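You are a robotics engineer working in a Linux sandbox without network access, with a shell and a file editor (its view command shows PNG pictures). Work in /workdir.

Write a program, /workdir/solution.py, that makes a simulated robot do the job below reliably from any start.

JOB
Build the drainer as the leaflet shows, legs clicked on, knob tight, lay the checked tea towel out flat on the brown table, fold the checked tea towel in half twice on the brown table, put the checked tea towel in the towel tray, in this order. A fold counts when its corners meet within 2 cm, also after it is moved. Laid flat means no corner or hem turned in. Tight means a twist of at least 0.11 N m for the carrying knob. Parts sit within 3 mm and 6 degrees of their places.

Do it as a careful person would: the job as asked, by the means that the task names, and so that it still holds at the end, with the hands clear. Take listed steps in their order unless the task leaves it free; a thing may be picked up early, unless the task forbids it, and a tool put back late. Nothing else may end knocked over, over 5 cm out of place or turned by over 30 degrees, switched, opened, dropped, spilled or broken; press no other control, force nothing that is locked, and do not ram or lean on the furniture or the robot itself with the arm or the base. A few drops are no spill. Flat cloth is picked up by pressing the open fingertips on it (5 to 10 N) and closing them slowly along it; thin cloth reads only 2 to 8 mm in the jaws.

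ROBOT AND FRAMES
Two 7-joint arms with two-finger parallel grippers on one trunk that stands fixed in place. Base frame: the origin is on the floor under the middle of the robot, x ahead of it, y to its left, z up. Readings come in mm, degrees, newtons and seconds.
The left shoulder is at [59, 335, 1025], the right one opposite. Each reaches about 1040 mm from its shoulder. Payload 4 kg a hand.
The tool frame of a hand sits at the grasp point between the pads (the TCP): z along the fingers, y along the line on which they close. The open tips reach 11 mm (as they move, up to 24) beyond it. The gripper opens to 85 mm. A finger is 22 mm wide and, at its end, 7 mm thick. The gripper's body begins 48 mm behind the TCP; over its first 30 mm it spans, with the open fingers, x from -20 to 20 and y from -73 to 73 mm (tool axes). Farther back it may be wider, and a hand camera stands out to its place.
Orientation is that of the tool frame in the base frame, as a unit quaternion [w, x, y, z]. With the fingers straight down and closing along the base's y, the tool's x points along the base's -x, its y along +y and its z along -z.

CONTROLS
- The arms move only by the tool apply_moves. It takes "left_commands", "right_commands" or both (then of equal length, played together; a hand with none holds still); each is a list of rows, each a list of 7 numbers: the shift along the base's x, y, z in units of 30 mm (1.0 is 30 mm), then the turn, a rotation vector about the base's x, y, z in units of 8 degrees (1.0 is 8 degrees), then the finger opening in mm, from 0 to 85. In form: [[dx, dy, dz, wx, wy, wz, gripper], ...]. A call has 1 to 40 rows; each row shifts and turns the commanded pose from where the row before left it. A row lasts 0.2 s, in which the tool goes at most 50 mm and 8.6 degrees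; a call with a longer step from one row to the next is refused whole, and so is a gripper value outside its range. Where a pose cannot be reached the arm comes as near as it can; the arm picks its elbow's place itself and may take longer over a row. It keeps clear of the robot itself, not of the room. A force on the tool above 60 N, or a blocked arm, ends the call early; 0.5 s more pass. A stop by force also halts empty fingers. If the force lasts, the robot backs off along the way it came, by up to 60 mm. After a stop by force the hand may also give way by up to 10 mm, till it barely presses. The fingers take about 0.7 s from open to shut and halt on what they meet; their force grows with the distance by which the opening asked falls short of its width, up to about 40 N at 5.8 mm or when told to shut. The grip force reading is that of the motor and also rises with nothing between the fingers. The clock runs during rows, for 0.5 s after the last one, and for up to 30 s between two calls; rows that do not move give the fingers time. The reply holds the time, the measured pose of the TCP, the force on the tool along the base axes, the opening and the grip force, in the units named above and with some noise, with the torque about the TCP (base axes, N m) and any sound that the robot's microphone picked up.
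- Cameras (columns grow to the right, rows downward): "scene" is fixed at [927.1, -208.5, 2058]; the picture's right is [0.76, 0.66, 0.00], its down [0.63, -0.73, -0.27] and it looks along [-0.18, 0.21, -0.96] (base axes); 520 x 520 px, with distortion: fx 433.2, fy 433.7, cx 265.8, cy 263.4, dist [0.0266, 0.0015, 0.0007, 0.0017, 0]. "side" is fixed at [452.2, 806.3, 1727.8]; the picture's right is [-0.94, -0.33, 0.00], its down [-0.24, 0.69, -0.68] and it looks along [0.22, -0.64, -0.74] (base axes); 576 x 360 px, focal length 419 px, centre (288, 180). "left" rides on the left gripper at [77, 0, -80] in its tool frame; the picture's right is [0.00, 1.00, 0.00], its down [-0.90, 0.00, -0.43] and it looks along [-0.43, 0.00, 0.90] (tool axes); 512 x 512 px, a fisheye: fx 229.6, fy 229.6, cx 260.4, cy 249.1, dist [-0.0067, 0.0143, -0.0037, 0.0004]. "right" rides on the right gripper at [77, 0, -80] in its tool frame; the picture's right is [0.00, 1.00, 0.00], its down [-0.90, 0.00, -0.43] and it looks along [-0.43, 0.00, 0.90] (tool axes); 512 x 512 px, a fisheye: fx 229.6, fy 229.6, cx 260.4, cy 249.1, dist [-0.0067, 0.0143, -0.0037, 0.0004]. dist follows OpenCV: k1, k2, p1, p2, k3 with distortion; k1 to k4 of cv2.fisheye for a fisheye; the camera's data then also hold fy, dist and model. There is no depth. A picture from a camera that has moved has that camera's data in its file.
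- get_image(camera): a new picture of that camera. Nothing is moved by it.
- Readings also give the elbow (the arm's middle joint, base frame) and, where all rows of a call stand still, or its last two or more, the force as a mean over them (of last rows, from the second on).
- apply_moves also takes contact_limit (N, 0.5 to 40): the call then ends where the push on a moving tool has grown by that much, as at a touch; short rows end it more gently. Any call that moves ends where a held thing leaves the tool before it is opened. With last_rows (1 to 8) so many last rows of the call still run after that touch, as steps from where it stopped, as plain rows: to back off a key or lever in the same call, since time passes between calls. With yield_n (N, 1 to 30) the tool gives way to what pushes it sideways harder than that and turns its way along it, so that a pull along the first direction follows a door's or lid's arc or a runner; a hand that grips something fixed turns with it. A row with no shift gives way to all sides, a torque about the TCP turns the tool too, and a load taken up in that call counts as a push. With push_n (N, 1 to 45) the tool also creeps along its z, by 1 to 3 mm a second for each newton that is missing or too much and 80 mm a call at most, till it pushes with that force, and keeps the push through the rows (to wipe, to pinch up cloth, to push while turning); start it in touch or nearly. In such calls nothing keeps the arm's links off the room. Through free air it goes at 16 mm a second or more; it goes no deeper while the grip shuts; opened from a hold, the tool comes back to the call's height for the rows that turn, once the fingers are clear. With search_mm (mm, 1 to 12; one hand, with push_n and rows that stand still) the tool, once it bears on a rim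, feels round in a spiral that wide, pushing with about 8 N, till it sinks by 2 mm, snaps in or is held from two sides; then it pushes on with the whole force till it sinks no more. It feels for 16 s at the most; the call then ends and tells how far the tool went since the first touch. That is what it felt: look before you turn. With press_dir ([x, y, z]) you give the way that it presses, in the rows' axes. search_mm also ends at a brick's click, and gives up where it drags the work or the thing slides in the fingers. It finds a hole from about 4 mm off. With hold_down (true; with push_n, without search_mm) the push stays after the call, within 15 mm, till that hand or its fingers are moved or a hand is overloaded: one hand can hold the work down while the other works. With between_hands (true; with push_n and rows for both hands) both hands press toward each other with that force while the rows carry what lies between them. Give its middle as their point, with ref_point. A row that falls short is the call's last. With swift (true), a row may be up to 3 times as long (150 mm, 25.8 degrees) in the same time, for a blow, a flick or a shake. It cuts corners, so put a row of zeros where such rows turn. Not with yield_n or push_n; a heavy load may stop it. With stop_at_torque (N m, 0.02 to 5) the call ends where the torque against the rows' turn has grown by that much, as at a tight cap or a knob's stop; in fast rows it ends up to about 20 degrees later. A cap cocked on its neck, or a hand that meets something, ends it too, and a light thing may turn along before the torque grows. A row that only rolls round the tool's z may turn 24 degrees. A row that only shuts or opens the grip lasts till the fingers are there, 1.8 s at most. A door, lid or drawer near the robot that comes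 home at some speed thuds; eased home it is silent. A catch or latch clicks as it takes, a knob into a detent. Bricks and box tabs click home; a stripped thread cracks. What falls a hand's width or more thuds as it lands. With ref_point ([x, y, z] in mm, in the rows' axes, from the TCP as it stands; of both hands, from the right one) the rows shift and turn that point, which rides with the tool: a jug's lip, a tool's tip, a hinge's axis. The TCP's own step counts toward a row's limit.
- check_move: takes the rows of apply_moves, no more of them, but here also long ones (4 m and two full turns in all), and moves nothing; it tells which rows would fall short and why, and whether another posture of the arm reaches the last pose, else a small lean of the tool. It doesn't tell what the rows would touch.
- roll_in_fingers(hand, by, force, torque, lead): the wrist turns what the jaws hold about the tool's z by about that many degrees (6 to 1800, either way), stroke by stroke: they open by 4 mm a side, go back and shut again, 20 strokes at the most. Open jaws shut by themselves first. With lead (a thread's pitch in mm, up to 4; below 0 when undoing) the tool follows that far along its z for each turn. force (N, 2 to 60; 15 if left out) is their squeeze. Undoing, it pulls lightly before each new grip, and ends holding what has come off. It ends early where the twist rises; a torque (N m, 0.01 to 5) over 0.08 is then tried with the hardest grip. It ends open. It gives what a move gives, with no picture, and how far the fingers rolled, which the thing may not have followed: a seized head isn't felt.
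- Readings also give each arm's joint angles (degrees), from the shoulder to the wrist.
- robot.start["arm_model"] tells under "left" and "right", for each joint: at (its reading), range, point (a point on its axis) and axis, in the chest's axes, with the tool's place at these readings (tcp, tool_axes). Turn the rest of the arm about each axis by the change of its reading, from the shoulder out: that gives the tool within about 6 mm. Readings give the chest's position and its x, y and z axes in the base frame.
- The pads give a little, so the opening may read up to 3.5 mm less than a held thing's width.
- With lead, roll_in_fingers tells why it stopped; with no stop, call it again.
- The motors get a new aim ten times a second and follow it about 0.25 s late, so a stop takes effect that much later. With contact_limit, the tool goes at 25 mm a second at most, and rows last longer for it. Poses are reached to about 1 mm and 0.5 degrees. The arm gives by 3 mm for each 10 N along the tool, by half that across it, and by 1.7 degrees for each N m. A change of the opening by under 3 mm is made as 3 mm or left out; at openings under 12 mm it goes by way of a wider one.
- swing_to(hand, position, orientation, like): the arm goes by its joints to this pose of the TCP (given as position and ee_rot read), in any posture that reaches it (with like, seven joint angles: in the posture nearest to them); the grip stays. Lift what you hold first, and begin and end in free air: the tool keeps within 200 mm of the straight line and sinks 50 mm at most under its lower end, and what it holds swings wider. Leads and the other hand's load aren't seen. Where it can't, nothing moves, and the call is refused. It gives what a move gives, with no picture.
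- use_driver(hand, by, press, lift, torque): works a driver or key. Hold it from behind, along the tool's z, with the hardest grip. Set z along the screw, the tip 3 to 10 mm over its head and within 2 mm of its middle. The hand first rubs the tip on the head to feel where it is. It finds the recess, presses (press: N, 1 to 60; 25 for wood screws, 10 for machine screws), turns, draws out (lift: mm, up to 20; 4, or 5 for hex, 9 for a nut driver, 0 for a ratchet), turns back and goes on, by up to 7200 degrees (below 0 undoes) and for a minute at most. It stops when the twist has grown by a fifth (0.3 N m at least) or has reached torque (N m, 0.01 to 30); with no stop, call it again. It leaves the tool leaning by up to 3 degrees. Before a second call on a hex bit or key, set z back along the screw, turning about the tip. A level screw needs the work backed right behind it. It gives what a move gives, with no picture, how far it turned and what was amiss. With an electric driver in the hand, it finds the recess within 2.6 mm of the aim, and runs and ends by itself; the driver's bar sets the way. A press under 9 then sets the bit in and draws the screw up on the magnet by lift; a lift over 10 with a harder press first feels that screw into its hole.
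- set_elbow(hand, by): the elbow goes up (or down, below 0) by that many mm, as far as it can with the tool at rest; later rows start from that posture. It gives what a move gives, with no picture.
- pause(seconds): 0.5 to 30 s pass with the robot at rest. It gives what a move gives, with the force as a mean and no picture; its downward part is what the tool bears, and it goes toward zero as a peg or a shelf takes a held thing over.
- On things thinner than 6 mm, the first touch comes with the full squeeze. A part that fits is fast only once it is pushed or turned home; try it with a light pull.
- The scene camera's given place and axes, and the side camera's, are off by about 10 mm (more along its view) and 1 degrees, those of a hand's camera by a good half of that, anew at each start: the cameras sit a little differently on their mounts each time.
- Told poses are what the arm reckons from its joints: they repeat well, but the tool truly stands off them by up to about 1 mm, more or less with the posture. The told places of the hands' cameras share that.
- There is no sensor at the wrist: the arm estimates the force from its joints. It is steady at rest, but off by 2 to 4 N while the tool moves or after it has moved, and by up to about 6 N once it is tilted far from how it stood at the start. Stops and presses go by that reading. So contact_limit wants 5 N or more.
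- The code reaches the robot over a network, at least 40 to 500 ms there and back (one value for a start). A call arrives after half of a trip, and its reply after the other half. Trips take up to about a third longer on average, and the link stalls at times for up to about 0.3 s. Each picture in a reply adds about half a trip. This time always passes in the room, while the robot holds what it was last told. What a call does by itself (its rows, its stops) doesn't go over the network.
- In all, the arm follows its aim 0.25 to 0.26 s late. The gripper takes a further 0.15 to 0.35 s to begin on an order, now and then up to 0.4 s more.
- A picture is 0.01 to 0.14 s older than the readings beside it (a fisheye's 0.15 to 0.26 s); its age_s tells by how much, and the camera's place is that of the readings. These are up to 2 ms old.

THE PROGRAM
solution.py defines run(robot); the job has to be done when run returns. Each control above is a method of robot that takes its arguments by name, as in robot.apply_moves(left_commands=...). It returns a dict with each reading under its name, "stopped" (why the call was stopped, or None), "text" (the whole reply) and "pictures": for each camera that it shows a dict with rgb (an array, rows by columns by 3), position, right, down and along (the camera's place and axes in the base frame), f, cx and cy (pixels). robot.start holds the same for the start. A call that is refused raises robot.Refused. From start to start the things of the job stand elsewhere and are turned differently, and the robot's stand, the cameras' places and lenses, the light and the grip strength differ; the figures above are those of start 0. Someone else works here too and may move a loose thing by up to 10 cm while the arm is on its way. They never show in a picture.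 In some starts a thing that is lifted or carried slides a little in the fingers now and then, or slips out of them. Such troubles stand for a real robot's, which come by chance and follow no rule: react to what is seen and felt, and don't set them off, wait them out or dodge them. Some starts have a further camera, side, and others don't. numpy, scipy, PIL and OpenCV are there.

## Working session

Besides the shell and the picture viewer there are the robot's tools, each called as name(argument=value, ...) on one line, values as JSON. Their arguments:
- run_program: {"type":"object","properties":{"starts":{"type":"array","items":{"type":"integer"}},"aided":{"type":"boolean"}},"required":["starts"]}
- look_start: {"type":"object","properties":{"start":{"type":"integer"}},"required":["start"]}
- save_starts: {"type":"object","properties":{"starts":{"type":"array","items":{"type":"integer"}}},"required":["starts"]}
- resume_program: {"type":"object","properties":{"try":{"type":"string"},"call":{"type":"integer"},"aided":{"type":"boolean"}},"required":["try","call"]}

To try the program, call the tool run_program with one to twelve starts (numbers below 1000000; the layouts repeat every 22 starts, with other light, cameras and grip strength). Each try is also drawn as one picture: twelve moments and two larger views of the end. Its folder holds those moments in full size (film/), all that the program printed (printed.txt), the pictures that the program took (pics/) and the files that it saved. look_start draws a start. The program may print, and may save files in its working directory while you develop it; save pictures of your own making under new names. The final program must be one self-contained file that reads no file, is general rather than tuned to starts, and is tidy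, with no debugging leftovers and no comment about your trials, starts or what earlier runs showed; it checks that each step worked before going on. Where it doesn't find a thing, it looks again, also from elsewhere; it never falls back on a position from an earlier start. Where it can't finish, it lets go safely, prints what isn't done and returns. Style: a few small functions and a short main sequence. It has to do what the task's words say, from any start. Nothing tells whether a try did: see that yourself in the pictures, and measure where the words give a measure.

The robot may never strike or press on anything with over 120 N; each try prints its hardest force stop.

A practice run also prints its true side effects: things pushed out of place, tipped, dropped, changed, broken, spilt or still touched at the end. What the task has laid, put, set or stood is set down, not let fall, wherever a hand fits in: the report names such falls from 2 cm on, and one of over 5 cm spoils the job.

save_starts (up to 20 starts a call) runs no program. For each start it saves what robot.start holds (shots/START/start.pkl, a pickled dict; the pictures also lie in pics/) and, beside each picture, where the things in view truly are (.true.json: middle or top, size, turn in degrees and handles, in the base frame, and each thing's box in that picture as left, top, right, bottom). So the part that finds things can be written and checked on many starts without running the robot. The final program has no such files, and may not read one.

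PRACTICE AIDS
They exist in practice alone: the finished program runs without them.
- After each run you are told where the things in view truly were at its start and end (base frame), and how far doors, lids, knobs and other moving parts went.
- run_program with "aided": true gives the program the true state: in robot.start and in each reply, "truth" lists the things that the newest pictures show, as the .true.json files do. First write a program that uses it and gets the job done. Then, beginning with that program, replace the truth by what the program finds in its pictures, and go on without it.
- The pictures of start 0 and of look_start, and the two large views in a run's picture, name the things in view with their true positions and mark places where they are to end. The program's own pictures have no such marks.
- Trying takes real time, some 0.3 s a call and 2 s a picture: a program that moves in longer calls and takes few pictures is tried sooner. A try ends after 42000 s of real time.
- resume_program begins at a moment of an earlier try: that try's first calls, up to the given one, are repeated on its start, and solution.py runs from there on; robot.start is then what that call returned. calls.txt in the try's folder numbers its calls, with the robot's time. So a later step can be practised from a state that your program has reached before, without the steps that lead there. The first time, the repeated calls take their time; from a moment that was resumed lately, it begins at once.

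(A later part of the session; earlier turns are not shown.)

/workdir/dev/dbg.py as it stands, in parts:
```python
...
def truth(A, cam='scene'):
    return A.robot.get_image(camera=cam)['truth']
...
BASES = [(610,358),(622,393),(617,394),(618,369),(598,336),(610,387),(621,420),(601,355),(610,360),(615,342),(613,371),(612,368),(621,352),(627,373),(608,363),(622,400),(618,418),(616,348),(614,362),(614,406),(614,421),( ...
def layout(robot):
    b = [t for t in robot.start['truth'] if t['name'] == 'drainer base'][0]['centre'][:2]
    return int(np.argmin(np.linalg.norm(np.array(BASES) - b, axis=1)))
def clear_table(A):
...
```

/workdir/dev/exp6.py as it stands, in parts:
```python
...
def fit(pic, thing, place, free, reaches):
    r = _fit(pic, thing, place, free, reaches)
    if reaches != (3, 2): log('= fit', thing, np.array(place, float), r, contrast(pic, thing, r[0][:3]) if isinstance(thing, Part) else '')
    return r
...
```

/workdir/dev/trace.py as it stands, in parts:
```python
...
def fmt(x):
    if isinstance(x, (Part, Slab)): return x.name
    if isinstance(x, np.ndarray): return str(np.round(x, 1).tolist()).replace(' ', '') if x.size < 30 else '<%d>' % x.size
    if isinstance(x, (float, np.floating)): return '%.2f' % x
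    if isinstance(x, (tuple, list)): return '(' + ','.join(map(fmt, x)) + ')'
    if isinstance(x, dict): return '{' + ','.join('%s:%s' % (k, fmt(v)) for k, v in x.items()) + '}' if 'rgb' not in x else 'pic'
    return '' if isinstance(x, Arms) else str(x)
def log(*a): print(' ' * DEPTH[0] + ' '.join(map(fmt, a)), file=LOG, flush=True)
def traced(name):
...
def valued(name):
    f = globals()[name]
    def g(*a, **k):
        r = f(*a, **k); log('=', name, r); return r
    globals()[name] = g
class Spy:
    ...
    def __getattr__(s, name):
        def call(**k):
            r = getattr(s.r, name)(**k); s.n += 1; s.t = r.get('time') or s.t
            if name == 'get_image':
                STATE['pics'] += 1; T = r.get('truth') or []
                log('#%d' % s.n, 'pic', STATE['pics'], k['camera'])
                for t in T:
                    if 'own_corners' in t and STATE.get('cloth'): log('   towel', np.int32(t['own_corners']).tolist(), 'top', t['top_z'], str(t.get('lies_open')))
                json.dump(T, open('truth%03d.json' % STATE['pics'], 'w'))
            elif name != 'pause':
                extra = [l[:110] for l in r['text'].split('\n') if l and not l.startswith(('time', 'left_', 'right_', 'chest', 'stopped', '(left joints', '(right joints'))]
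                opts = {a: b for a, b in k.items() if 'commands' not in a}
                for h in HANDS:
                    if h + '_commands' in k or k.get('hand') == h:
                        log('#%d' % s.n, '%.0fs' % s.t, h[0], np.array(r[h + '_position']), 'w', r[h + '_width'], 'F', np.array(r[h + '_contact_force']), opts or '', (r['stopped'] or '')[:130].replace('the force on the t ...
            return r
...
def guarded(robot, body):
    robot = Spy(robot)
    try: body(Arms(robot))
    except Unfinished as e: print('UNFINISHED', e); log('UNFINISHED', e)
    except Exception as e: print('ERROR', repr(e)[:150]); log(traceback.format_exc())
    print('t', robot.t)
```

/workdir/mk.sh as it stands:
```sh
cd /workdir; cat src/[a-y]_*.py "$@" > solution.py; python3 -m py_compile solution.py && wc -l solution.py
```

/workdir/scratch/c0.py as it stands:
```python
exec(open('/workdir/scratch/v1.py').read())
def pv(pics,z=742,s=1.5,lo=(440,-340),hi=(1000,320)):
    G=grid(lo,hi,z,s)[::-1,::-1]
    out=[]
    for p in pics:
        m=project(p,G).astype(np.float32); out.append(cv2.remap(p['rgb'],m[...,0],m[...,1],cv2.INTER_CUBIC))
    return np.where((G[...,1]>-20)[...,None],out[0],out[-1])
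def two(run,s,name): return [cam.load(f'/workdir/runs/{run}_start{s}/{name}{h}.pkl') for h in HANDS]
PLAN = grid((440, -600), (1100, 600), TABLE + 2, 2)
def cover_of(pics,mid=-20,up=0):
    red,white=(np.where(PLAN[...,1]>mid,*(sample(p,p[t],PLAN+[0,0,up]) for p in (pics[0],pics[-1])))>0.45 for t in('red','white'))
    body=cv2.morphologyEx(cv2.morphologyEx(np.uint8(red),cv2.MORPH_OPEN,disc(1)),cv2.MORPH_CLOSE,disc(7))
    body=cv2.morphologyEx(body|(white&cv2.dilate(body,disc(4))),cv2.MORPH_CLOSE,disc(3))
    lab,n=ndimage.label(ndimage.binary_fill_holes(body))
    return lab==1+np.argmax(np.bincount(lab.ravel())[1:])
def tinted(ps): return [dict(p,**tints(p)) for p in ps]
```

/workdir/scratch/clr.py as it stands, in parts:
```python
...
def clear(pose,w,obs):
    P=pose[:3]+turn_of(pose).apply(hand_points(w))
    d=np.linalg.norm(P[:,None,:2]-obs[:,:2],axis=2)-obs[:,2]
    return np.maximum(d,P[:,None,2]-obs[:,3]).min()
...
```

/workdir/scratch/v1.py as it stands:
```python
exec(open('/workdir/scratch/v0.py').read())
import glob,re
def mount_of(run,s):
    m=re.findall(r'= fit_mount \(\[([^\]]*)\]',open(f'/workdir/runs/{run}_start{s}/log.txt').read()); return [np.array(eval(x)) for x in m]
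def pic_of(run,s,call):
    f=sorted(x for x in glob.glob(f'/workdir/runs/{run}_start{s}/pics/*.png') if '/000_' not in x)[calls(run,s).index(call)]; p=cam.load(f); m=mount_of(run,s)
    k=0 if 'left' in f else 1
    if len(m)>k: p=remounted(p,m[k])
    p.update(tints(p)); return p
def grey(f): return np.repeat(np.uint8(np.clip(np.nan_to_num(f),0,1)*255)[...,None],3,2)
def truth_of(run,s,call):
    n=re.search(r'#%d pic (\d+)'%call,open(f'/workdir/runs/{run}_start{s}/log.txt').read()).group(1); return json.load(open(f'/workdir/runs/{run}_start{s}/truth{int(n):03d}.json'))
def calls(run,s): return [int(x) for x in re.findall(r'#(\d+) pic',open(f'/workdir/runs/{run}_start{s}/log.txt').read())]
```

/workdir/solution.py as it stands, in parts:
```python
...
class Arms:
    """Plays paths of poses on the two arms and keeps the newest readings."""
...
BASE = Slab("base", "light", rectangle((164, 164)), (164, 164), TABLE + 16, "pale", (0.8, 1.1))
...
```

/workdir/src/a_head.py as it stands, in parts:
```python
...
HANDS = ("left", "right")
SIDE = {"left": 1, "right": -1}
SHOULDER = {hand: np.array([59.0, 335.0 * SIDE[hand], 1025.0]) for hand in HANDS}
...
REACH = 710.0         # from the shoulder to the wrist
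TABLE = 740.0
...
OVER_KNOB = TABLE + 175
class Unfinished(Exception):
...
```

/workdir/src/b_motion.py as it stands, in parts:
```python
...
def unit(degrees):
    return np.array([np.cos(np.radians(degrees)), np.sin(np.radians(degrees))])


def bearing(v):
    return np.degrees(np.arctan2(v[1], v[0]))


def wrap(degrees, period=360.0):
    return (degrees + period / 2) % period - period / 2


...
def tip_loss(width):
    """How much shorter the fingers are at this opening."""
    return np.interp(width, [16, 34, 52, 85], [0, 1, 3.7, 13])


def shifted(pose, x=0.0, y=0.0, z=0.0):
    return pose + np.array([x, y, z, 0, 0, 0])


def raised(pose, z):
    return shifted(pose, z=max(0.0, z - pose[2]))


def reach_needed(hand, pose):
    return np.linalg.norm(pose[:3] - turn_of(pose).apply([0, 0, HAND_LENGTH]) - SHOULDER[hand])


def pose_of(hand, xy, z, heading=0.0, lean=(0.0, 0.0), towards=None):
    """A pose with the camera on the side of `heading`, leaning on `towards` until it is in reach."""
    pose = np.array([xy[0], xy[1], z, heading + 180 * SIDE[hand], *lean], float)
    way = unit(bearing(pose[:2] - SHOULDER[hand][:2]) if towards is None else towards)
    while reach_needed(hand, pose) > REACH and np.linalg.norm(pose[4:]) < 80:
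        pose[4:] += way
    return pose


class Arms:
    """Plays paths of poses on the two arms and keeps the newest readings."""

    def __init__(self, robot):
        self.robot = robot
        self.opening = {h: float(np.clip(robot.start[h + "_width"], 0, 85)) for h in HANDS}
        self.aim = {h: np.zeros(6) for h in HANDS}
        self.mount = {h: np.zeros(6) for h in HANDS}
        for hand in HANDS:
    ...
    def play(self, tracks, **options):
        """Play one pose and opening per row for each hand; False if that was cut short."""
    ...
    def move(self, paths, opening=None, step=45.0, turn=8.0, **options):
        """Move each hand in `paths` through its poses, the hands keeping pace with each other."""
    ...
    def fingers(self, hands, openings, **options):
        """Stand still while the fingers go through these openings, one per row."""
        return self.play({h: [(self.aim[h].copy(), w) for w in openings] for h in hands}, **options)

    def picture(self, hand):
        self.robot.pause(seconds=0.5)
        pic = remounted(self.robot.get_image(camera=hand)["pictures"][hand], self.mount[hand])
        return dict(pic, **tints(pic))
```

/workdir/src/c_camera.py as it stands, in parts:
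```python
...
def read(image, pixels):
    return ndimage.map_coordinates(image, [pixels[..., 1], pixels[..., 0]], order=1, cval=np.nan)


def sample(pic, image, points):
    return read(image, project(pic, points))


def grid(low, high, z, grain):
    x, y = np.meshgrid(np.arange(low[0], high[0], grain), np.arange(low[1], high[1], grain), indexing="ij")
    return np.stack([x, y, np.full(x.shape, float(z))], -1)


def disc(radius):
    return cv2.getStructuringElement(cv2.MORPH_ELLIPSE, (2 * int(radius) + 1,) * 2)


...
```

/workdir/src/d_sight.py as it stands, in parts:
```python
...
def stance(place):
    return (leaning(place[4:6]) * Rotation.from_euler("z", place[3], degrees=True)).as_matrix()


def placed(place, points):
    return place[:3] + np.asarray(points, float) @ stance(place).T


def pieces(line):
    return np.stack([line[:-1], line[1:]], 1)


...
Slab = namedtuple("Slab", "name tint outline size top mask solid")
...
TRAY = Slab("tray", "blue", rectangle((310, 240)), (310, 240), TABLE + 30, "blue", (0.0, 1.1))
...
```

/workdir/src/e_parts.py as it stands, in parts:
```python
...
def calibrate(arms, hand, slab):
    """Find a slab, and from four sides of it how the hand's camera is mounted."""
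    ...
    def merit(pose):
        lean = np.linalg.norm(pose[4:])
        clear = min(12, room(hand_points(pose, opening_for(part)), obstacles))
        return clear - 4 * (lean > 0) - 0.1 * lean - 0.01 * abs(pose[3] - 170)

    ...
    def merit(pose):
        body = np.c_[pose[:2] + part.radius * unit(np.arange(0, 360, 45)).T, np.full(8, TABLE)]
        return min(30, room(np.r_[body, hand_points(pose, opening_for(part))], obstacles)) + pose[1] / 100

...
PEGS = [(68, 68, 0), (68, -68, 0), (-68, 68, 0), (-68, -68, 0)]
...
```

View /workdir/v/m.png

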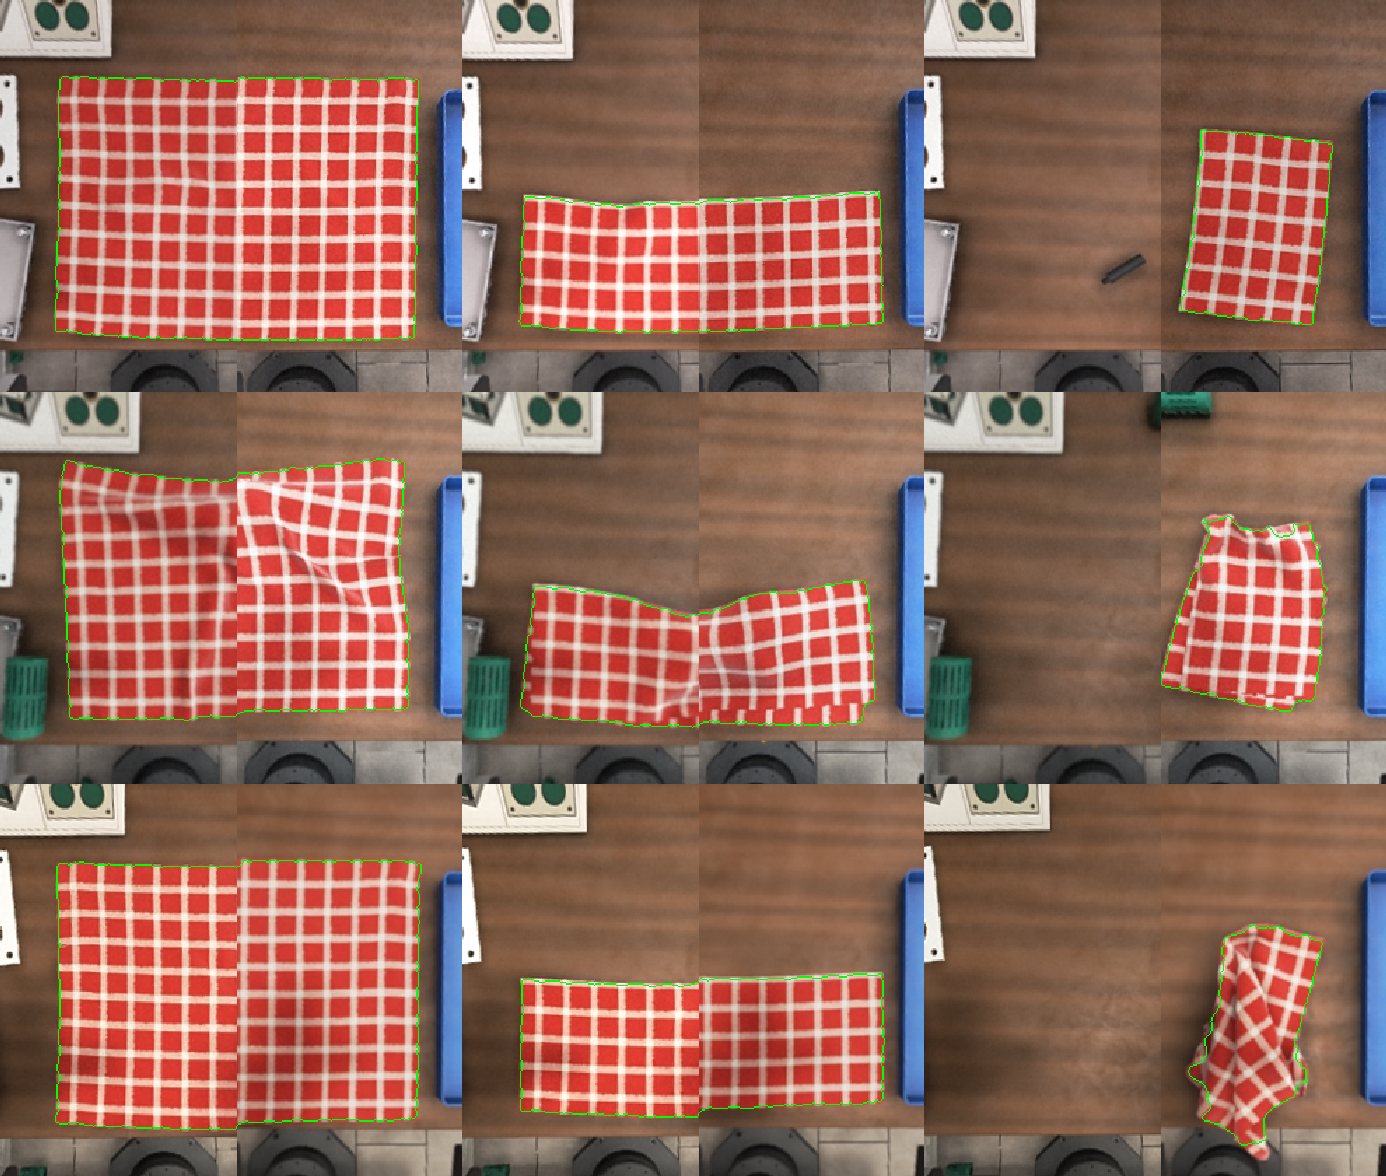

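```bash
cd /workdir && cat > src/f_cloth.py <<'E'


# ---------------------------------------------------------------- seeing the towel
# A cover marks the spots of the table's plan that the towel lies on.

TOWEL = np.array([512.0, 369.0])
PLAN = grid((440, -600), (1100, 600), TABLE, 2)
SPOTS = PLAN[..., :2]
TABLE_EDGE = Slab("table's edge", "wood", lambda eye: pieces(np.linspace((0, 150, 0), (0, -150, 0), 21)), *[None] * 4)
Layout = namedtuple("Layout", "edge lane free tray")


def lay_of_the_land(arms, drainer):
    """The table's near edge, the middle of the lane between tray and drainer, where a hand has room, and the tray."""
    park(arms, "left")
    tray = calibrate(arms, "right", TRAY)
    right = placed(tray, [(x, TRAY.size[1] / 2, 0) for x in np.array([-0.5, 0.5]) * TRAY.size[0]])[:, 1].max()
    left = placed(drainer, np.array(PEGS) * 82 / 68)[:, 1].min()
    lane = min((left + right) / 2, right + 300)
    for y in (0, -60, 60):
        arms.move({"right": view_pose("right", lane + y)})
        edge, share = fit(arms.picture("right"), TABLE_EDGE, [500, lane + y, TABLE, 0, 0, 0], [0], (14, 5, 2))
        if share > 0.4:
            free = (np.abs((PLAN - drainer[:3]) @ stance(drainer))[..., :2].max(-1) > 150) & (SPOTS[..., 1] > right + 30)
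            return Layout(edge[0], lane, free & (SPOTS[..., 0] > edge[0] + 12) & (SPOTS[..., 0] < 895), tray)
    raise Unfinished("the table's edge is not to be found")


def view_pose(hand, y, x=555.0):
    return pose_of(hand, (x, y), TABLE + 256, 0, (10, 0))


def park(arms, hand):
    arms.move({hand: [raised(arms.aim[hand], OVER_KNOB + 20), view_pose(hand, 400 * SIDE[hand], 520)]}, 85)


def survey(arms, views, height=2):
    """The towel's cover; `views` gives the y from which each hand looks."""
    for x in (555, 680, 500):
        arms.move({h: [raised(arms.aim[h], OVER_KNOB), view_pose(h, y, x)] for h, y in views.items()}, 85)
        pics = [arms.picture(hand) for hand in views]
        first = SPOTS[..., 1] > np.mean(list(views.values()))
        red, white = (np.where(first, *(sample(p, p[tint], PLAN + [0, 0, height]) for p in (pics[0], pics[-1]))) > 0.45
                      for tint in ("red", "white"))
        body = cv2.morphologyEx(cv2.morphologyEx(np.uint8(red), cv2.MORPH_OPEN, disc(1)), cv2.MORPH_CLOSE, disc(7))
        body = cv2.morphologyEx(body | white & cv2.dilate(body, disc(4)), cv2.MORPH_CLOSE, disc(3))
        labels = ndimage.label(ndimage.binary_fill_holes(body))[0]
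        sizes = np.bincount(labels.ravel(), minlength=2)[1:]
        if sizes.max() > 1500:
            return labels == 1 + sizes.argmax()
    raise Unfinished("the towel is not to be found")


def survey_lane(arms, layout):
    return survey(arms, {hand: layout.lane + 150 * SIDE[hand] for hand in HANDS})


def heading_of(cover):
    """The bearing across the cover's longer side."""
    _, sides, angle = cv2.minAreaRect(SPOTS[cover].astype(np.float32))
    return wrap(angle + 90 * (sides[0] > sides[1]), 180)


def corners_of(cover, heading):
    """Far left, near left, near right and far right, as seen along `heading`."""
    points = SPOTS[cover]
    return np.array([points[np.argmax(points @ unit(heading + turn))] for turn in (45, 135, -135, -45)])


def excess(cover, size):
    """By how much the cover's sides exceed those of a rectangle, and the ratio of their areas."""
    corners = corners_of(cover, heading_of(cover))
    sides = np.linalg.norm(corners - np.roll(corners, 1, axis=0), axis=1)
    return sides - np.tile(size, 2), 4 * cover.sum() / np.prod(size)


def bluntness(cover):
    """The largest share of a disc round a corner that the towel covers: a quarter if no corner is turned in."""
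    return max(cover[np.linalg.norm(SPOTS - corner, axis=-1) < 28].mean() for corner in corners_of(cover, heading_of(cover)))


def lies_flat(cover, layout):
    longer, area = excess(cover, TOWEL)
    on_table = SPOTS[cover][:, 0].min() > layout.edge - 8
    return on_table and longer.min() > -14 and area > 0.955 and bluntness(cover) < 0.33


def lies_folded(cover, size):
    longer, area = excess(cover, size)
    return longer.min() > -22 and longer.max() < 16 and area > 0.9


# ---------------------------------------------------------------- handling cloth

DOWN = [0, 0, -1]


def on_table(hand, xy, heading, lean=0.0):
    """The pose, leaning no more than it has to, in which the shut fingertips touch the table."""
    pose = pose_of(hand, xy, TABLE, heading, lean * unit(heading), heading)
    return shifted(pose, z=11 * np.sin(np.radians(np.linalg.norm(pose[4:]))))


def touch_down(arms, poses, opening):
    poses = {hand: shifted(pose, z=3 - tip_loss(opening)) for hand, pose in poses.items()}
    arms.move({h: [raised(arms.aim[h], TABLE + 60), shifted(p, z=70), shifted(p, z=22)] for h, p in poses.items()}, opening)
    arms.move(poses, step=5, contact_limit=8)


def lift(arms, hands, height=70):
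    arms.move({hand: [shifted(arms.aim[hand], z=15), shifted(arms.aim[hand], z=height)] for hand in hands}, step=30)


def let_go(arms, hands, opening):
    arms.fingers(hands, [opening])
    lift(arms, hands)


def gripping(arms):
    return [hand for hand in HANDS if arms.opening[hand] == 0 and arms.width(hand) > 0.8]


def gather(arms, poses, opening, force):
    """Press the open fingertips on the cloth, shut them slowly along it and lift a little."""
    touch_down(arms, poses, opening)
    closing = np.linspace(opening, 0, 4 + int(opening / 12))
    arms.fingers(poses, [opening] * 2 + [*closing, 0], push_n=force, press_dir=DOWN)
    arms.move({hand: shifted(arms.aim[hand], z=20) for hand in poses}, step=10)


def pinch(arms, poses, middle, opening):
    """Take hold of one layer; a hand that misses or takes a wad tries again, wider and nearer the middle."""
    for wider in (0, 8, 16):
        gather(arms, {h: shifted(p, *(wider * unit(bearing(middle - p[:2])))) for h, p in poses.items()}, opening + wider, 8)
        poses = {hand: pose for hand, pose in poses.items() if not 0.8 < arms.width(hand) < 5.5}
        if not poses:
            return True
        arms.move({hand: shifted(arms.aim[hand], z=-15) for hand in poses})
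        let_go(arms, poses, opening + wider + 8)
    return False


def press_and_slide(arms, starts, ends, opening=85):
    """Move the cloth, with all its layers, under the open fingertips."""
    touch_down(arms, starts, opening)
    spans = {hand: (ends[hand] - starts[hand]) * [1, 1, 0, 1, 0, 0] for hand in starts}
    shares = [0, 0, 0, *np.linspace(0, 1, 4 + int(max(np.abs(s).max() for s in spans.values()) / 7)), 1]
    arms.play({hand: [(arms.aim[hand] + share * span, opening) for share in shares] for hand, span in spans.items()},
              push_n=10, press_dir=DOWN)
    lift(arms, starts)


def string_out(arms, layout):
    """Put the towel back on the table with whichever hand still has it."""
    holding = gripping(arms)
    if len(holding) == 2:
        arms.fingers(["left"], [40])
    for hand in holding[-1:]:
        park(arms, HANDS[hand == "left"])
        way = [(arms.aim[hand][0] - layout.edge, -40, 400, 15), (290, -60, 400, 40), (250, 170, 15, 12)]
        arms.move({hand: [pose_of(hand, (layout.edge + x, layout.lane + y * SIDE[hand]), TABLE + z, 0, (lean, 0))
                          for x, y, z, lean in way]}, step=30)
        let_go(arms, [hand], 40)


def carry_between(arms, layout, headings, way, width):
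    """Take the towel, `width` between the hands, along rows of x from the table's edge, height and lean."""
    paths = {h: [pose_of(h, (layout.edge + x, layout.lane + SIDE[h] * width / 2), TABLE + z, headings[h], (lean, 0))
                 for x, z, lean in way] for h in HANDS}
    arms.move(paths, step=30)
    return len(gripping(arms)) == 2


def stretch(arms):
    """Draw the hands apart until the cloth is taut; gives the width to hold it at."""
    slack = TOWEL[0] - arms.aim["left"][1] + arms.aim["right"][1]
    arms.move({hand: shifted(arms.aim[hand], y=slack / 2 * SIDE[hand]) for hand in HANDS}, step=5, contact_limit=5)
    return arms.aim["left"][1] - arms.aim["right"][1] - 6


# ---------------------------------------------------------------- laying the towel out

def best_spot(cover, layout, merit, heading, margin=11):
    """The spot of most merit where both fingertips, closing across `heading`, are well on the cloth."""
    depth, across = 2 * ndimage.distance_transform_edt(cover), 10 * unit(heading + 90)
    fits = layout.free & (np.minimum(*(ndimage.shift(depth, s * across, order=1) for s in (1, -1))) >= margin)
    if not fits.any():
        raise Unfinished("the towel lies where it cannot be pinched")
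    return SPOTS[fits][np.argmax(merit[fits])]


def take_heap(arms, layout, cover):
    """Take a heap by its left tip and by the hem at its middle; gives the headings that untwist what is between."""
    heading = heading_of(cover)
    along, depth = SPOTS @ unit(heading + 90), SPOTS @ unit(heading)
    middle = (along[cover].min() + along[cover].max()) / 2
    tip = best_spot(cover, layout, along - depth, heading - 15)
    hem = best_spot(cover, layout, -depth - 3 * np.abs(along - middle), heading + 45, 5)
    return take_hold(arms, cover, on_table("left", tip, heading - 15, 20), on_table("right", hem, heading + 45, 12), 36) \
        and {"left": 0, "right": 135}


def take_corners(arms, layout, cover, side):
    """Take the two far corners (side 1) or the two near ones (side -1)."""
    heading = heading_of(cover)
    poses = [on_table(hand, best_spot(cover, layout, SPOTS @ (SIDE[hand] * unit(heading + 90) + side * unit(heading)),
                                      np.clip(heading, -40, 40)), np.clip(heading, -40, 40), 12) for hand in HANDS]
    return take_hold(arms, cover, *poses, 32) and {"left": 0, "right": 0}


def take_hold(arms, cover, left, right, opening):
    middle, apart = SPOTS[cover].mean(0), np.linalg.norm(left[:2] - right[:2])
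    if apart > 220:
        return pinch(arms, {"left": left, "right": right}, middle, opening)
    if not pinch(arms, {"left": left}, middle, 32):
        return False
    arms.move({"left": arms.aim["left"] + [0, max(10, 135 - apart), 0, 0, 0, -28]})
    return pinch(arms, {"right": right}, middle, opening)


def draw_over_table(arms, layout, headings, side):
    """Hang the towel up taut and lay it down, the held hem leading: away over the table's edge, or towards the robot."""
    width = min(340, np.linalg.norm(arms.aim["left"][:2] - arms.aim["right"][:2]) + 210)
    arms.move({hand: shifted(arms.aim[hand], y=SIDE[hand] * 30 * (width < 340), z=60) for hand in HANDS})
    if not carry_between(arms, layout, headings, [(140, 410, 20) if side > 0 else (260, 410, 35)], min(width, 300)):
        return False
    width = stretch(arms)
    hang, *way = ([(-45, 410, 10), (-45, 300, 10), (0, 210, 10), (220, 70, 15), (345, 20, 24), (378, 8, 24)] if side > 0
                  else [(400, 430, 55), (380, 380, 52), (360, 340, 48), (100, 90, 25), (5, 14, 20)])
    if len(gripping(arms)) < 2 or not carry_between(arms, layout, headings, [hang], width):
        return False
    arms.fingers(HANDS, [0] * 2)
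    if not carry_between(arms, layout, headings, way, width):
        return False
    if side > 0:
        arms.fingers(HANDS, [0] * 2, push_n=7, press_dir=DOWN)
        arms.play({h: [(shifted(arms.aim[h], y=SIDE[h] * 20 * share), 44 * share) for share in (0.2, 0.4, 0.6, 0.8, 1, 1)]
                   for h in HANDS}, push_n=7, press_dir=DOWN)
    let_go(arms, HANDS, 44 if side > 0 else 30)
    return True


def lay_flat(arms, layout):
    """Lay the towel by its near and its far corners in turn until it is flat; gives its cover."""
    side = -1
    for attempt in range(12):
        cover = survey_lane(arms, layout)
        if lies_flat(cover, layout):
            return cover
        heap = attempt == 0 and excess(cover, TOWEL)[1] < 0.24
        headings = take_heap(arms, layout, cover) if heap else take_corners(arms, layout, cover, side)
        if headings and draw_over_table(arms, layout, headings, side):
            side = -side
        else:
            string_out(arms, layout)
    raise Unfinished("the towel does not come to lie flat")


# ---------------------------------------------------------------- folding the towel

def fold_lengthwise(arms, layout, cover):
    """Lift the flat towel by the ends of its long middle line and draw it back over the table's edge."""
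    far_left, near_left, near_right, far_right = corners_of(cover, heading_of(cover))
    ends = {"left": (far_left + near_left) / 2, "right": (far_right + near_right) / 2}
    middle = (ends["left"] + ends["right"]) / 2
    inward = {hand: bearing(middle - end) for hand, end in ends.items()}
    poses = {hand: on_table(hand, ends[hand] + 13 * unit(inward[hand]), inward[hand]) for hand in HANDS}
    way = [(180, 110, 0), (120, 220, 0), (-40, 220, 0), (-40, 90, 0), (20, 45, 0), (190, 20, 0), (205, 10, 0)]
    if pinch(arms, poses, middle, 36):
        width = np.linalg.norm(arms.aim["left"][:2] - arms.aim["right"][:2])
        if carry_between(arms, layout, {hand: -90 * SIDE[hand] for hand in HANDS}, way, width):
            let_go(arms, HANDS, 16)
    string_out(arms, layout)


def middle_line(cover):
    """The near and the far end of the line that halves a strip, and that line's bearing."""
    corners = corners_of(cover, heading_of(cover))
    heading = bearing(corners[0] + corners[1] - corners[2] - corners[3]) - 90
    offsets = SPOTS[cover] - corners.mean(0)
    depths = offsets[np.abs(offsets @ unit(heading + 90)) < 8] @ unit(heading)
    return *(corners.mean(0) + depth * unit(heading) for depth in (depths.min(), depths.max())), heading


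def lift_strip(arms, layout, cover):
    """Crease both layers of the strip at its folded edge, then take it by its middle; False if a layer stays behind."""
    near, far, heading = middle_line(cover)
    arms.move({"left": view_pose("left", layout.lane + 290)})
    for xy, opening in ((far - 22 * unit(heading), 50), ((near + far) / 2, 76)):
        if gripping(arms):
            arms.move({"right": shifted(arms.aim["right"], z=-12)})
            arms.fingers(["right"], [20])
        gather(arms, {"right": on_table("right", xy, heading)}, opening, 12)
    arms.move({"right": raised(arms.aim["right"], TABLE + 110)}, step=20)
    left_end = (SPOTS[survey(arms, {"left": layout.lane + 290})] - near) @ unit(heading + 90)
    return gripping(arms) and left_end.max() < 170


def smooth_strip(arms, layout):
    """Put a lifted strip back and stroke it out to its length."""
    pose = arms.aim["right"].copy()
    arms.move({"right": shifted(pose, z=TABLE + 25 - pose[2])}, step=20)
    let_go(arms, ["right"], 40)
    starts, ends = ({h: on_table(h, pose[:2] + [0, y * SIDE[h]], -90 * SIDE[h]) for h in HANDS} for y in (115, 235))
    press_and_slide(arms, starts, ends, 70)


def fold_across(arms, layout, cover):
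    """Hang the strip from its middle, turn it a quarter round and draw it back over the table's edge."""
    for _ in range(3):
        if lift_strip(arms, layout, cover):
            break
        smooth_strip(arms, layout)
        cover = survey_lane(arms, layout)
    else:
        return
    way = [pose_of("right", (layout.edge + x, layout.lane - 40), TABLE + z, 90, towards=0)
           for x, z in ((-40, 280), (-40, 130), (30, 60), (225, 25), (245, 13))]
    arms.move({"right": [raised(arms.aim["right"], TABLE + 280), way[0]]}, step=30, turn=6)
    arms.fingers(["right"], [0] * 2)
    arms.move({"right": way[1:]}, step=25)
    arms.fingers(["right"], [22])
    arms.move({"right": [shifted(way[-1], z=18), shifted(way[-1], x=40, z=26) + [0, 0, 0, 0, 7, 0]]}, step=15)


def fold_twice(arms, layout):
    for _ in range(3):
        fold_lengthwise(arms, layout, lay_flat(arms, layout))
        cover = survey_lane(arms, layout)
        if lies_folded(cover, TOWEL / [1, 2]):
            fold_across(arms, layout, cover)
            if lies_folded(survey(arms, {"right": layout.lane - 40}, 6), TOWEL / 2):
                return
    raise Unfinished("the folds do not come out even")


# ---------------------------------------------------------------- putting the towel away

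def shove(arms, view, goal, heading, slack, height):
    """Slide and turn the folded towel until its middle is at `goal` and its length along `heading`; gives its corners."""
    for _ in range(4):
        cover = survey(arms, {"right": view}, height)
        turn = wrap(heading - heading_of(cover) - 90, 180)
        corners = corners_of(cover, heading - turn)
        if np.all(np.abs([*(corners.mean(0) - goal), turn]) < slack):
            return corners
        start, end = (on_table("right", xy, share * turn) for xy, share in ((corners.mean(0), -0.5), (goal, 0.5)))
        press_and_slide(arms, {"right": shifted(start, z=height)}, {"right": end})
    raise Unfinished("the folded towel does not slide into place")


def grip_overhang(arms, layout, y):
    """Take the part of the towel that juts over the table's edge by its faces."""
    way, slant = unit(-15), np.radians(75)

    def pose(opening, back=0, up=0):
        x = layout.edge - 4 + tip_loss(opening) * np.sin(slant) + opening / 2 * np.cos(slant) - back
        return pose_of("right", (x, y), TABLE + 4 + up, 90, (np.degrees(slant), 0))

    arms.move({"right": [pose(85, 30, 120), pose(85, 85), pose(85, 40, -5), pose(85, 0, -5)]}, 85)
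    arms.play({"right": [(pose(opening), opening) for opening in (70, 55, 40, 25, 10, 0, 0)]})


def put_in_tray(arms, layout):
    """Clamp the folded towel where its four corners lie, hang it over the tray and lay it in."""
    half, tray = TOWEL / 4, layout.tray
    park(arms, "left")
    corner = shove(arms, -20, np.array([layout.edge - 28 + half[0], -20]), 0, (6, 20, 4), 6)[2]
    grip_overhang(arms, layout, corner[1] + 28)
    way = [pose_of("right", (x, y), TABLE + z, 90, (lean, 0))
           for x, y, z, lean in ((520, corner[1] + 28, 60, 68), (600, corner[1] + 28, 210, 45), (700, -150, 350, 40))]
    way += [pose_of("right", placed(tray, (x, 28 - half[1], 0))[:2], TABLE + z, tray[3] + 90, lean * unit(tray[3]))
            for x, z, lean in ((155, 350, 45), (150, 295, 45), (100, 220, 42), (-55, 55, 30), (-105, 18, 24))]
    arms.move({"right": way[:4]}, step=30)
    arms.fingers(["right"], [0] * 2)
    arms.move({"right": way[4:]}, step=25)
    let_go(arms, ["right"], 26)
    shove(arms, tray[1], tray[:2], tray[3], (20, 18, 6), 10)
E
cat > scratch/a.py <<'E'
exec(open('c0.py').read())
exec(open('../src/e_parts.py').read()); exec(open('../src/f_cloth.py').read())
class L: free=np.ones(PLAN.shape[:2],bool); edge=500
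import glob
for f in sorted(glob.glob('../runs/010_start*/o0left.pkl')):
    s=int(f.split('start')[1].split('/')[0]); cover=cover_of(tinted(two('010',s,'o0')))
    heading=heading_of(cover); along, depth = SPOTS @ unit(heading + 90), SPOTS @ unit(heading)
    middle = (along[cover].min() + along[cover].max()) / 2
    print(s,round(heading),round(excess(cover,TOWEL)[1],3),best_spot(cover, L, along - depth, heading - 15),best_spot(cover, L, -depth - 3 * np.abs(along - middle), heading + 45, 5),best_spot(cover, L, -depth - 3 * np.abs(along - middle), heading + 45, 1), corners_of(cover,heading).tolist())
for s in (0,2,3,5,13,15,16,19):
    for n,size in (('o2',TOWEL),('f1',TOWEL/[1,2]),('f2',TOWEL/2)):
        m=cover_of(tinted(two('011',s,n))); e=excess(m,size); print(s,n,e[0].round(),round(e[1],2),round(bluntness(m),2),end=' | ')
    print()
E
cd scratch; python3 a.py
```

```text
0 -5 0.178 [800.  98.] [790. -22.] [784. -22.] [[884.0, 90.0], [784.0, 144.0], [768.0, -144.0], [846.0, -184.0]]
1 -12 0.165 [812.  94.] [802. -22.] [796. -22.] [[896.0, 82.0], [794.0, 140.0], [752.0, -142.0], [828.0, -178.0]]
13 -9 0.18 [808. 104.] [796. -18.] [790. -18.] [[892.0, 98.0], [790.0, 150.0], [758.0, -140.0], [836.0, -182.0]]
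14 -5 0.169 [788.  94.] [778. -22.] [772. -22.] [[868.0, 88.0], [774.0, 140.0], [764.0, -142.0], [844.0, -182.0]]
15 -6 0.168 [796.  94.] [786. -22.] [780. -22.] [[876.0, 88.0], [780.0, 140.0], [758.0, -140.0], [834.0, -180.0]]
16 -6 0.182 [804. 104.] [788. -18.] [784. -18.] [[884.0, 96.0], [786.0, 148.0], [768.0, -140.0], [850.0, -182.0]]
19 -4 0.179 [800.  98.] [792. -22.] [786. -22.] [[886.0, 90.0], [784.0, 146.0], [774.0, -144.0], [854.0, -184.0]]
2 -7 0.168 [798.  90.] [790. -26.] [784. -26.] [[882.0, 78.0], [782.0, 136.0], [760.0, -144.0], [838.0, -184.0]]
3 6 0.166 [786.  90.] [778. -26.] [774. -26.] [[866.0, 88.0], [772.0, 136.0], [824.0, -186.0], [888.0, -138.0]]
5 -4 0.167 [800.  88.] [796. -26.] [792. -26.] [[886.0, 78.0], [784.0, 134.0], [774.0, -140.0], [858.0, -180.0]]
6 -10 0.178 [814. 100.] [802. -20.] [796. -20.] [[898.0, 90.0], [798.0, 146.0], [766.0, -142.0], [846.0, -182.0]]
0 o2 [-2. -7.  2.  1.] 1.02 0.3 | 0 f1 [-6. -0.  4.  2.] 1.02 0.31 | 0 f2 [4. 5. 4. 3.] 1.06 0.3 | 
2 o2 [ -6.  -1.   1. -12.] 1.01 0.37 | 2 f1 [  2.   2. -10. -16.] 1.02 0.43 | 2 f2 [-2. -2.  0.  2.] 1.03 0.33 | 
3 o2 [-10.   6.  -6.  -2.] 1.0 0.32 | 3 f1 [-8. -0. -4. -2.] 1.0 0.28 | 3 f2 [  42. -154.   51.  -58.] 0.92 0.37 | 
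5 o2 [-28.  -3. -30. -17.] 0.91 0.32 | 5 f1 [-42.  -8. -24.  14.] 0.96 0.36 | 5 f2 [-10.  31.  -4. -34.] 1.05 0.35 | 
13 o2 [ 8.  4.  6. -0.] 1.04 0.31 | 13 f1 [10. -0.  8.  4.] 1.04 0.29 | 13 f2 [18.  2.  2. -8.] 1.08 0.34 | 
15 o2 [-10.  -5.  -8. -21.] 0.98 0.3 | 15 f1 [-12.  -0.  -4.  -4.] 0.99 0.29 | 15 f2 [-48. -45.  33. -10.] 0.96 0.37 | 
16 o2 [  8. -13.  -2.   9.] 1.04 0.33 | 16 f1 [ 4. -6.  6.  4.] 1.04 0.32 | 16 f2 [ 45. -72.  43. -54.] 0.92 0.38 | 
19 o2 [ 8.  1.  0. -5.] 1.03 0.3 | 19 f1 [ 2.  4.  6. -4.] 1.03 0.3 | 19 f2 [  6. -97.  48. -46.] 0.8 0.39 | 
```

```bash
cd /workdir && python3 - <<'E'
f='src/f_cloth.py'; s=open(f).read()
s=s.replace("best_spot(cover, layout, along - depth, heading - 15)","best_spot(cover, layout, along - depth, heading - 15, 7)")
s=s.replace("np.abs(along - middle), heading + 45, 5)","np.abs(along - middle), heading, 8)")
s=s.replace("longer.min() > -14 and area > 0.955 and bluntness(cover) < 0.33","longer.min() > -22 and area > 0.955 and bluntness(cover) < 0.36")
s=s.replace("    way, slant = unit(-15), np.radians(75)\n","    slant = np.radians(75)\n")
open(f,'w').write(s)
f='dev/trace.py'; s=open(f).read()
s=s.replace("'w', r[h + '_width'], 'F'","'w', '%.1f/%.0f' % (r[h + '_width'], r[h + '_finger_force']), 'F'")
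s=s.replace("            r = getattr(s.r, name)(**k); s.n += 1;","            if s.t > STATE.get('cap', 1e9): raise TimeoutError('cap')\n            r = getattr(s.r, name)(**k); s.n += 1;")
open(f,'w').write(s)
s=open('dev/dbg.py').read()
pre=s[s.index('BASES ='):].replace('def layout(','def layout_no(')
open('dev/clear.py','w').write("def truth(A, cam='scene'): return A.robot.get_image(camera=cam)['truth']\n"+pre)
E
cat > dev/ctrace.py <<'E'
for n in 'lay_of_the_land pinch press_and_slide string_out take_heap take_corners draw_over_table lay_flat fold_lengthwise lift_strip smooth_strip fold_across shove grip_overhang put_in_tray'.split(): traced(n)
for n in 'best_spot stretch middle_line lies_flat lies_folded'.split(): valued(n)
def towel_truth(A, tag):
    for cam in ('scene', 'left', 'right'):
        for t in A.robot.get_image(camera=cam).get('truth') or []:
            if 'own_corners' in t:
                E = np.array(t['own_corners'], float); STATE['E'] = E
                log('TRUE', tag, np.int32(E).tolist(), 'top', int(t['top_z']), 'open', str(t['lies_open']), 'gaps', np.int32([np.linalg.norm(E[i] - E[j]) for i in range(4) for j in range(i)]).tolist()); return E
_survey = survey
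def survey(arms, views, height=2):
    c = _survey(arms, views, height); STATE['sv'] = STATE.get('sv', 0) + 1; np.savez_compressed('cover%02d.npz' % STATE['sv'], c=c)
    h = heading_of(c); K = corners_of(c, h)
    log('SURVEY', STATE['sv'], 'pic', STATE['pics'], 'head', h, np.int32(K).tolist(), 'sides', np.int32(np.linalg.norm(K - np.roll(K, 1, 0), axis=1)).tolist(), 'area %.3f' % excess(c, TOWEL)[1], 'blunt', bluntness(c), 'ymax', SPOTS[c][:, 1].max())
    towel_truth(arms, 'survey'); return c
def after(name):
    f = globals()[name]
    def g(arms, *a, **k):
        r = f(arms, *a, **k); towel_truth(arms, name); return r
    globals()[name] = g
for n in 'gather carry_between grip_overhang'.split(): after(n)
_fingers = Arms.fingers
def fingers(self, hands, openings, **k):
    r = _fingers(self, hands, openings, **k)
    if list(openings) == [0, 0] and not k and len(hands) == 1: towel_truth(self, 'hang')
    return r
Arms.fingers = fingers
E
cat > dev/exp7.py <<'E'
def run(robot):
    k = layout_no(robot); STATE['cap'] = 560
    def body(arms):
        clear_table(arms)
        base = calibrate(arms, 'left', BASE)
        layout = lay_of_the_land(arms, base)
        if k in (3, 13, 16):
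            f = globals()['lift_strip']
            def once(*a):
                globals()['lift_strip'] = f; f(*a); log('FORCED UNDO'); return False
            globals()['lift_strip'] = once
        fold_twice(arms, layout)
        put_in_tray(arms, layout)
        print('done')
    guarded(robot, body)
E
sed -i "s/^    if isinstance(x, (Part, Slab)): return x.name/    if isinstance(x, (Part, Slab)): return x.name\n    if isinstance(x, Layout): return 'L(%.1f,%.1f,%s)' % (x.edge, x.lane, fmt(x.tray)) if not STATE.get('sv') else ''/" dev/trace.py
sh mk.sh dev/trace.py dev/clear.py dev/ctrace.py dev/exp7.py
cat > scratch/tc.py <<'E'
import sys; sys.path[:0]=['/workdir','/workdir/dev']
import solution as S, fake, numpy as np, json, pickle, cv2
class F(fake.Fake):
    def apply_moves(s,**k):
        if k.get('contact_limit')==5:
            k={a:(b[:max(1,len(b)*55//100)] if 'commands' in a else b) for a,b in k.items()}; st=super().apply_moves(**k); st['stopped']='touch'; st['text']=''; return st
        st=super().apply_moves(**k); st['text']=''; st['stopped']=None; return st
    def pause(s,**k): s.st['time']+=1; return s.st
    def get_image(s,camera): return dict(pictures={camera:s.start['pictures'][camera]},truth=[],stopped=None,text='')
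def rect(c,size,h):
    d=S.SPOTS-c; return (np.abs(d@S.unit(h))<size[0]/2)&(np.abs(d@S.unit(h+90))<size[1]/2)
seq=[rect((820,-20),(110,300),-5),rect((670,-20),(360,480),3),rect((700,-20),(370,512),2),rect((625,-20),(186,512),0),rect((625,-20),(186,280),0),rect((650,-60),(258,186),4),rect((650,-60),(258,186),4),rect((600,-20),(258,186),0),rect((700,-400),(258,186),10),rect((695,-420),(258,186),0)]
def sv(arms,views,height=2):
    arms.move({h:[S.raised(arms.aim[h],S.OVER_KNOB),S.view_pose(h,y)] for h,y in views.items()},85); return seq.pop(0)
S._survey=sv; S.clear_table=lambda a:None
S.calibrate=lambda a,h,sl:np.array([695,-420,770,0,0,0.]) if h=='right' else np.array([610,358,756,20,0,0.])
S.fit=lambda pic,th,pl,*a:(np.array(pl,float),1)
S.run(F(int(sys.argv[1])))
E
cd scratch; python3 tc.py 0; tail -5 log.txt | cut -c1-200
```

```text
1146 solution.py
  far right [ 625.  -20. 1044.] 726 t 136.8
  far right [780. -64. 904.] 728 t 150.4
  far right [780. -64. 938.] 737 t 150.4
done
t 205.20000000000005
  SURVEY 10 pic 76 head -90.00 ((822,-512),(822,-328),(568,-328),(568,-512)) sides (254,184,254,184) area 0.252 blunt 0.27 ymax -328.00
  #161 pic 77 scene
  #162 pic 78 left
  #163 pic 79 right
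 < shove [[822.0,-328.0],[568.0,-328.0],[568.0,-512.0],[822.0,-512.0]]
```

```bash
cd /workdir && python3 - <<'E'
f='src/b_motion.py'; s=open(f).read()
old=s[s.index('def pose_of('):s.index('class Arms')]
new='''def in_reach(hand, pose, towards=None):
    """The pose, leaning on `towards` (or away from the shoulder) as far as it takes to reach it."""
    way = np.r_[0, 0, 0, 0, unit(bearing(pose[:2] - SHOULDER[hand][:2]) if towards is None else towards)]
    while reach_needed(hand, pose) > REACH and np.linalg.norm(pose[4:]) < 80:
        pose = pose + way
    return pose


def pose_of(hand, xy, z, heading=0.0, lean=(0.0, 0.0), towards=None):
    """A pose in reach with the hand's camera on the side of `heading`."""
    return in_reach(hand, np.array([xy[0], xy[1], z, heading + 180 * SIDE[hand], *lean], float), towards)


'''
open(f,'w').write(s.replace(old,new))
f='src/f_cloth.py'; s=open(f).read()
s=s.replace("[raised(arms.aim[hand], OVER_KNOB + 20), view_pose(hand, 400 * SIDE[hand], 520)]","[overhead(arms, hand), view_pose(hand, 400 * SIDE[hand], 520)]")
s=s.replace("[raised(arms.aim[h], OVER_KNOB), view_pose(h, y, x)]","[overhead(arms, h), view_pose(h, y, x)]")
s=s.replace('''def park(arms''','''def overhead(arms, hand):
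    return in_reach(hand, raised(arms.aim[hand], OVER_KNOB + 10))


def park(arms''')
s=s.replace('''[raised(arms.aim["right"], TABLE + 280), way[0]]''','''[shifted(raised(arms.aim["right"], TABLE + 280), x=-25), way[0]]''')
open(f,'w').write(s)
E
sh mk.sh dev/trace.py dev/clear.py dev/ctrace.py dev/exp7.py; cd scratch; sed -i 's/S.raised(arms.aim\[h\],S.OVER_KNOB)/S.overhead(arms,h)/' tc.py; python3 tc.py 0; python3 tc.py 4
```

```text
1154 solution.py
done
t 205.20000000000007
done
t 205.20000000000007
```

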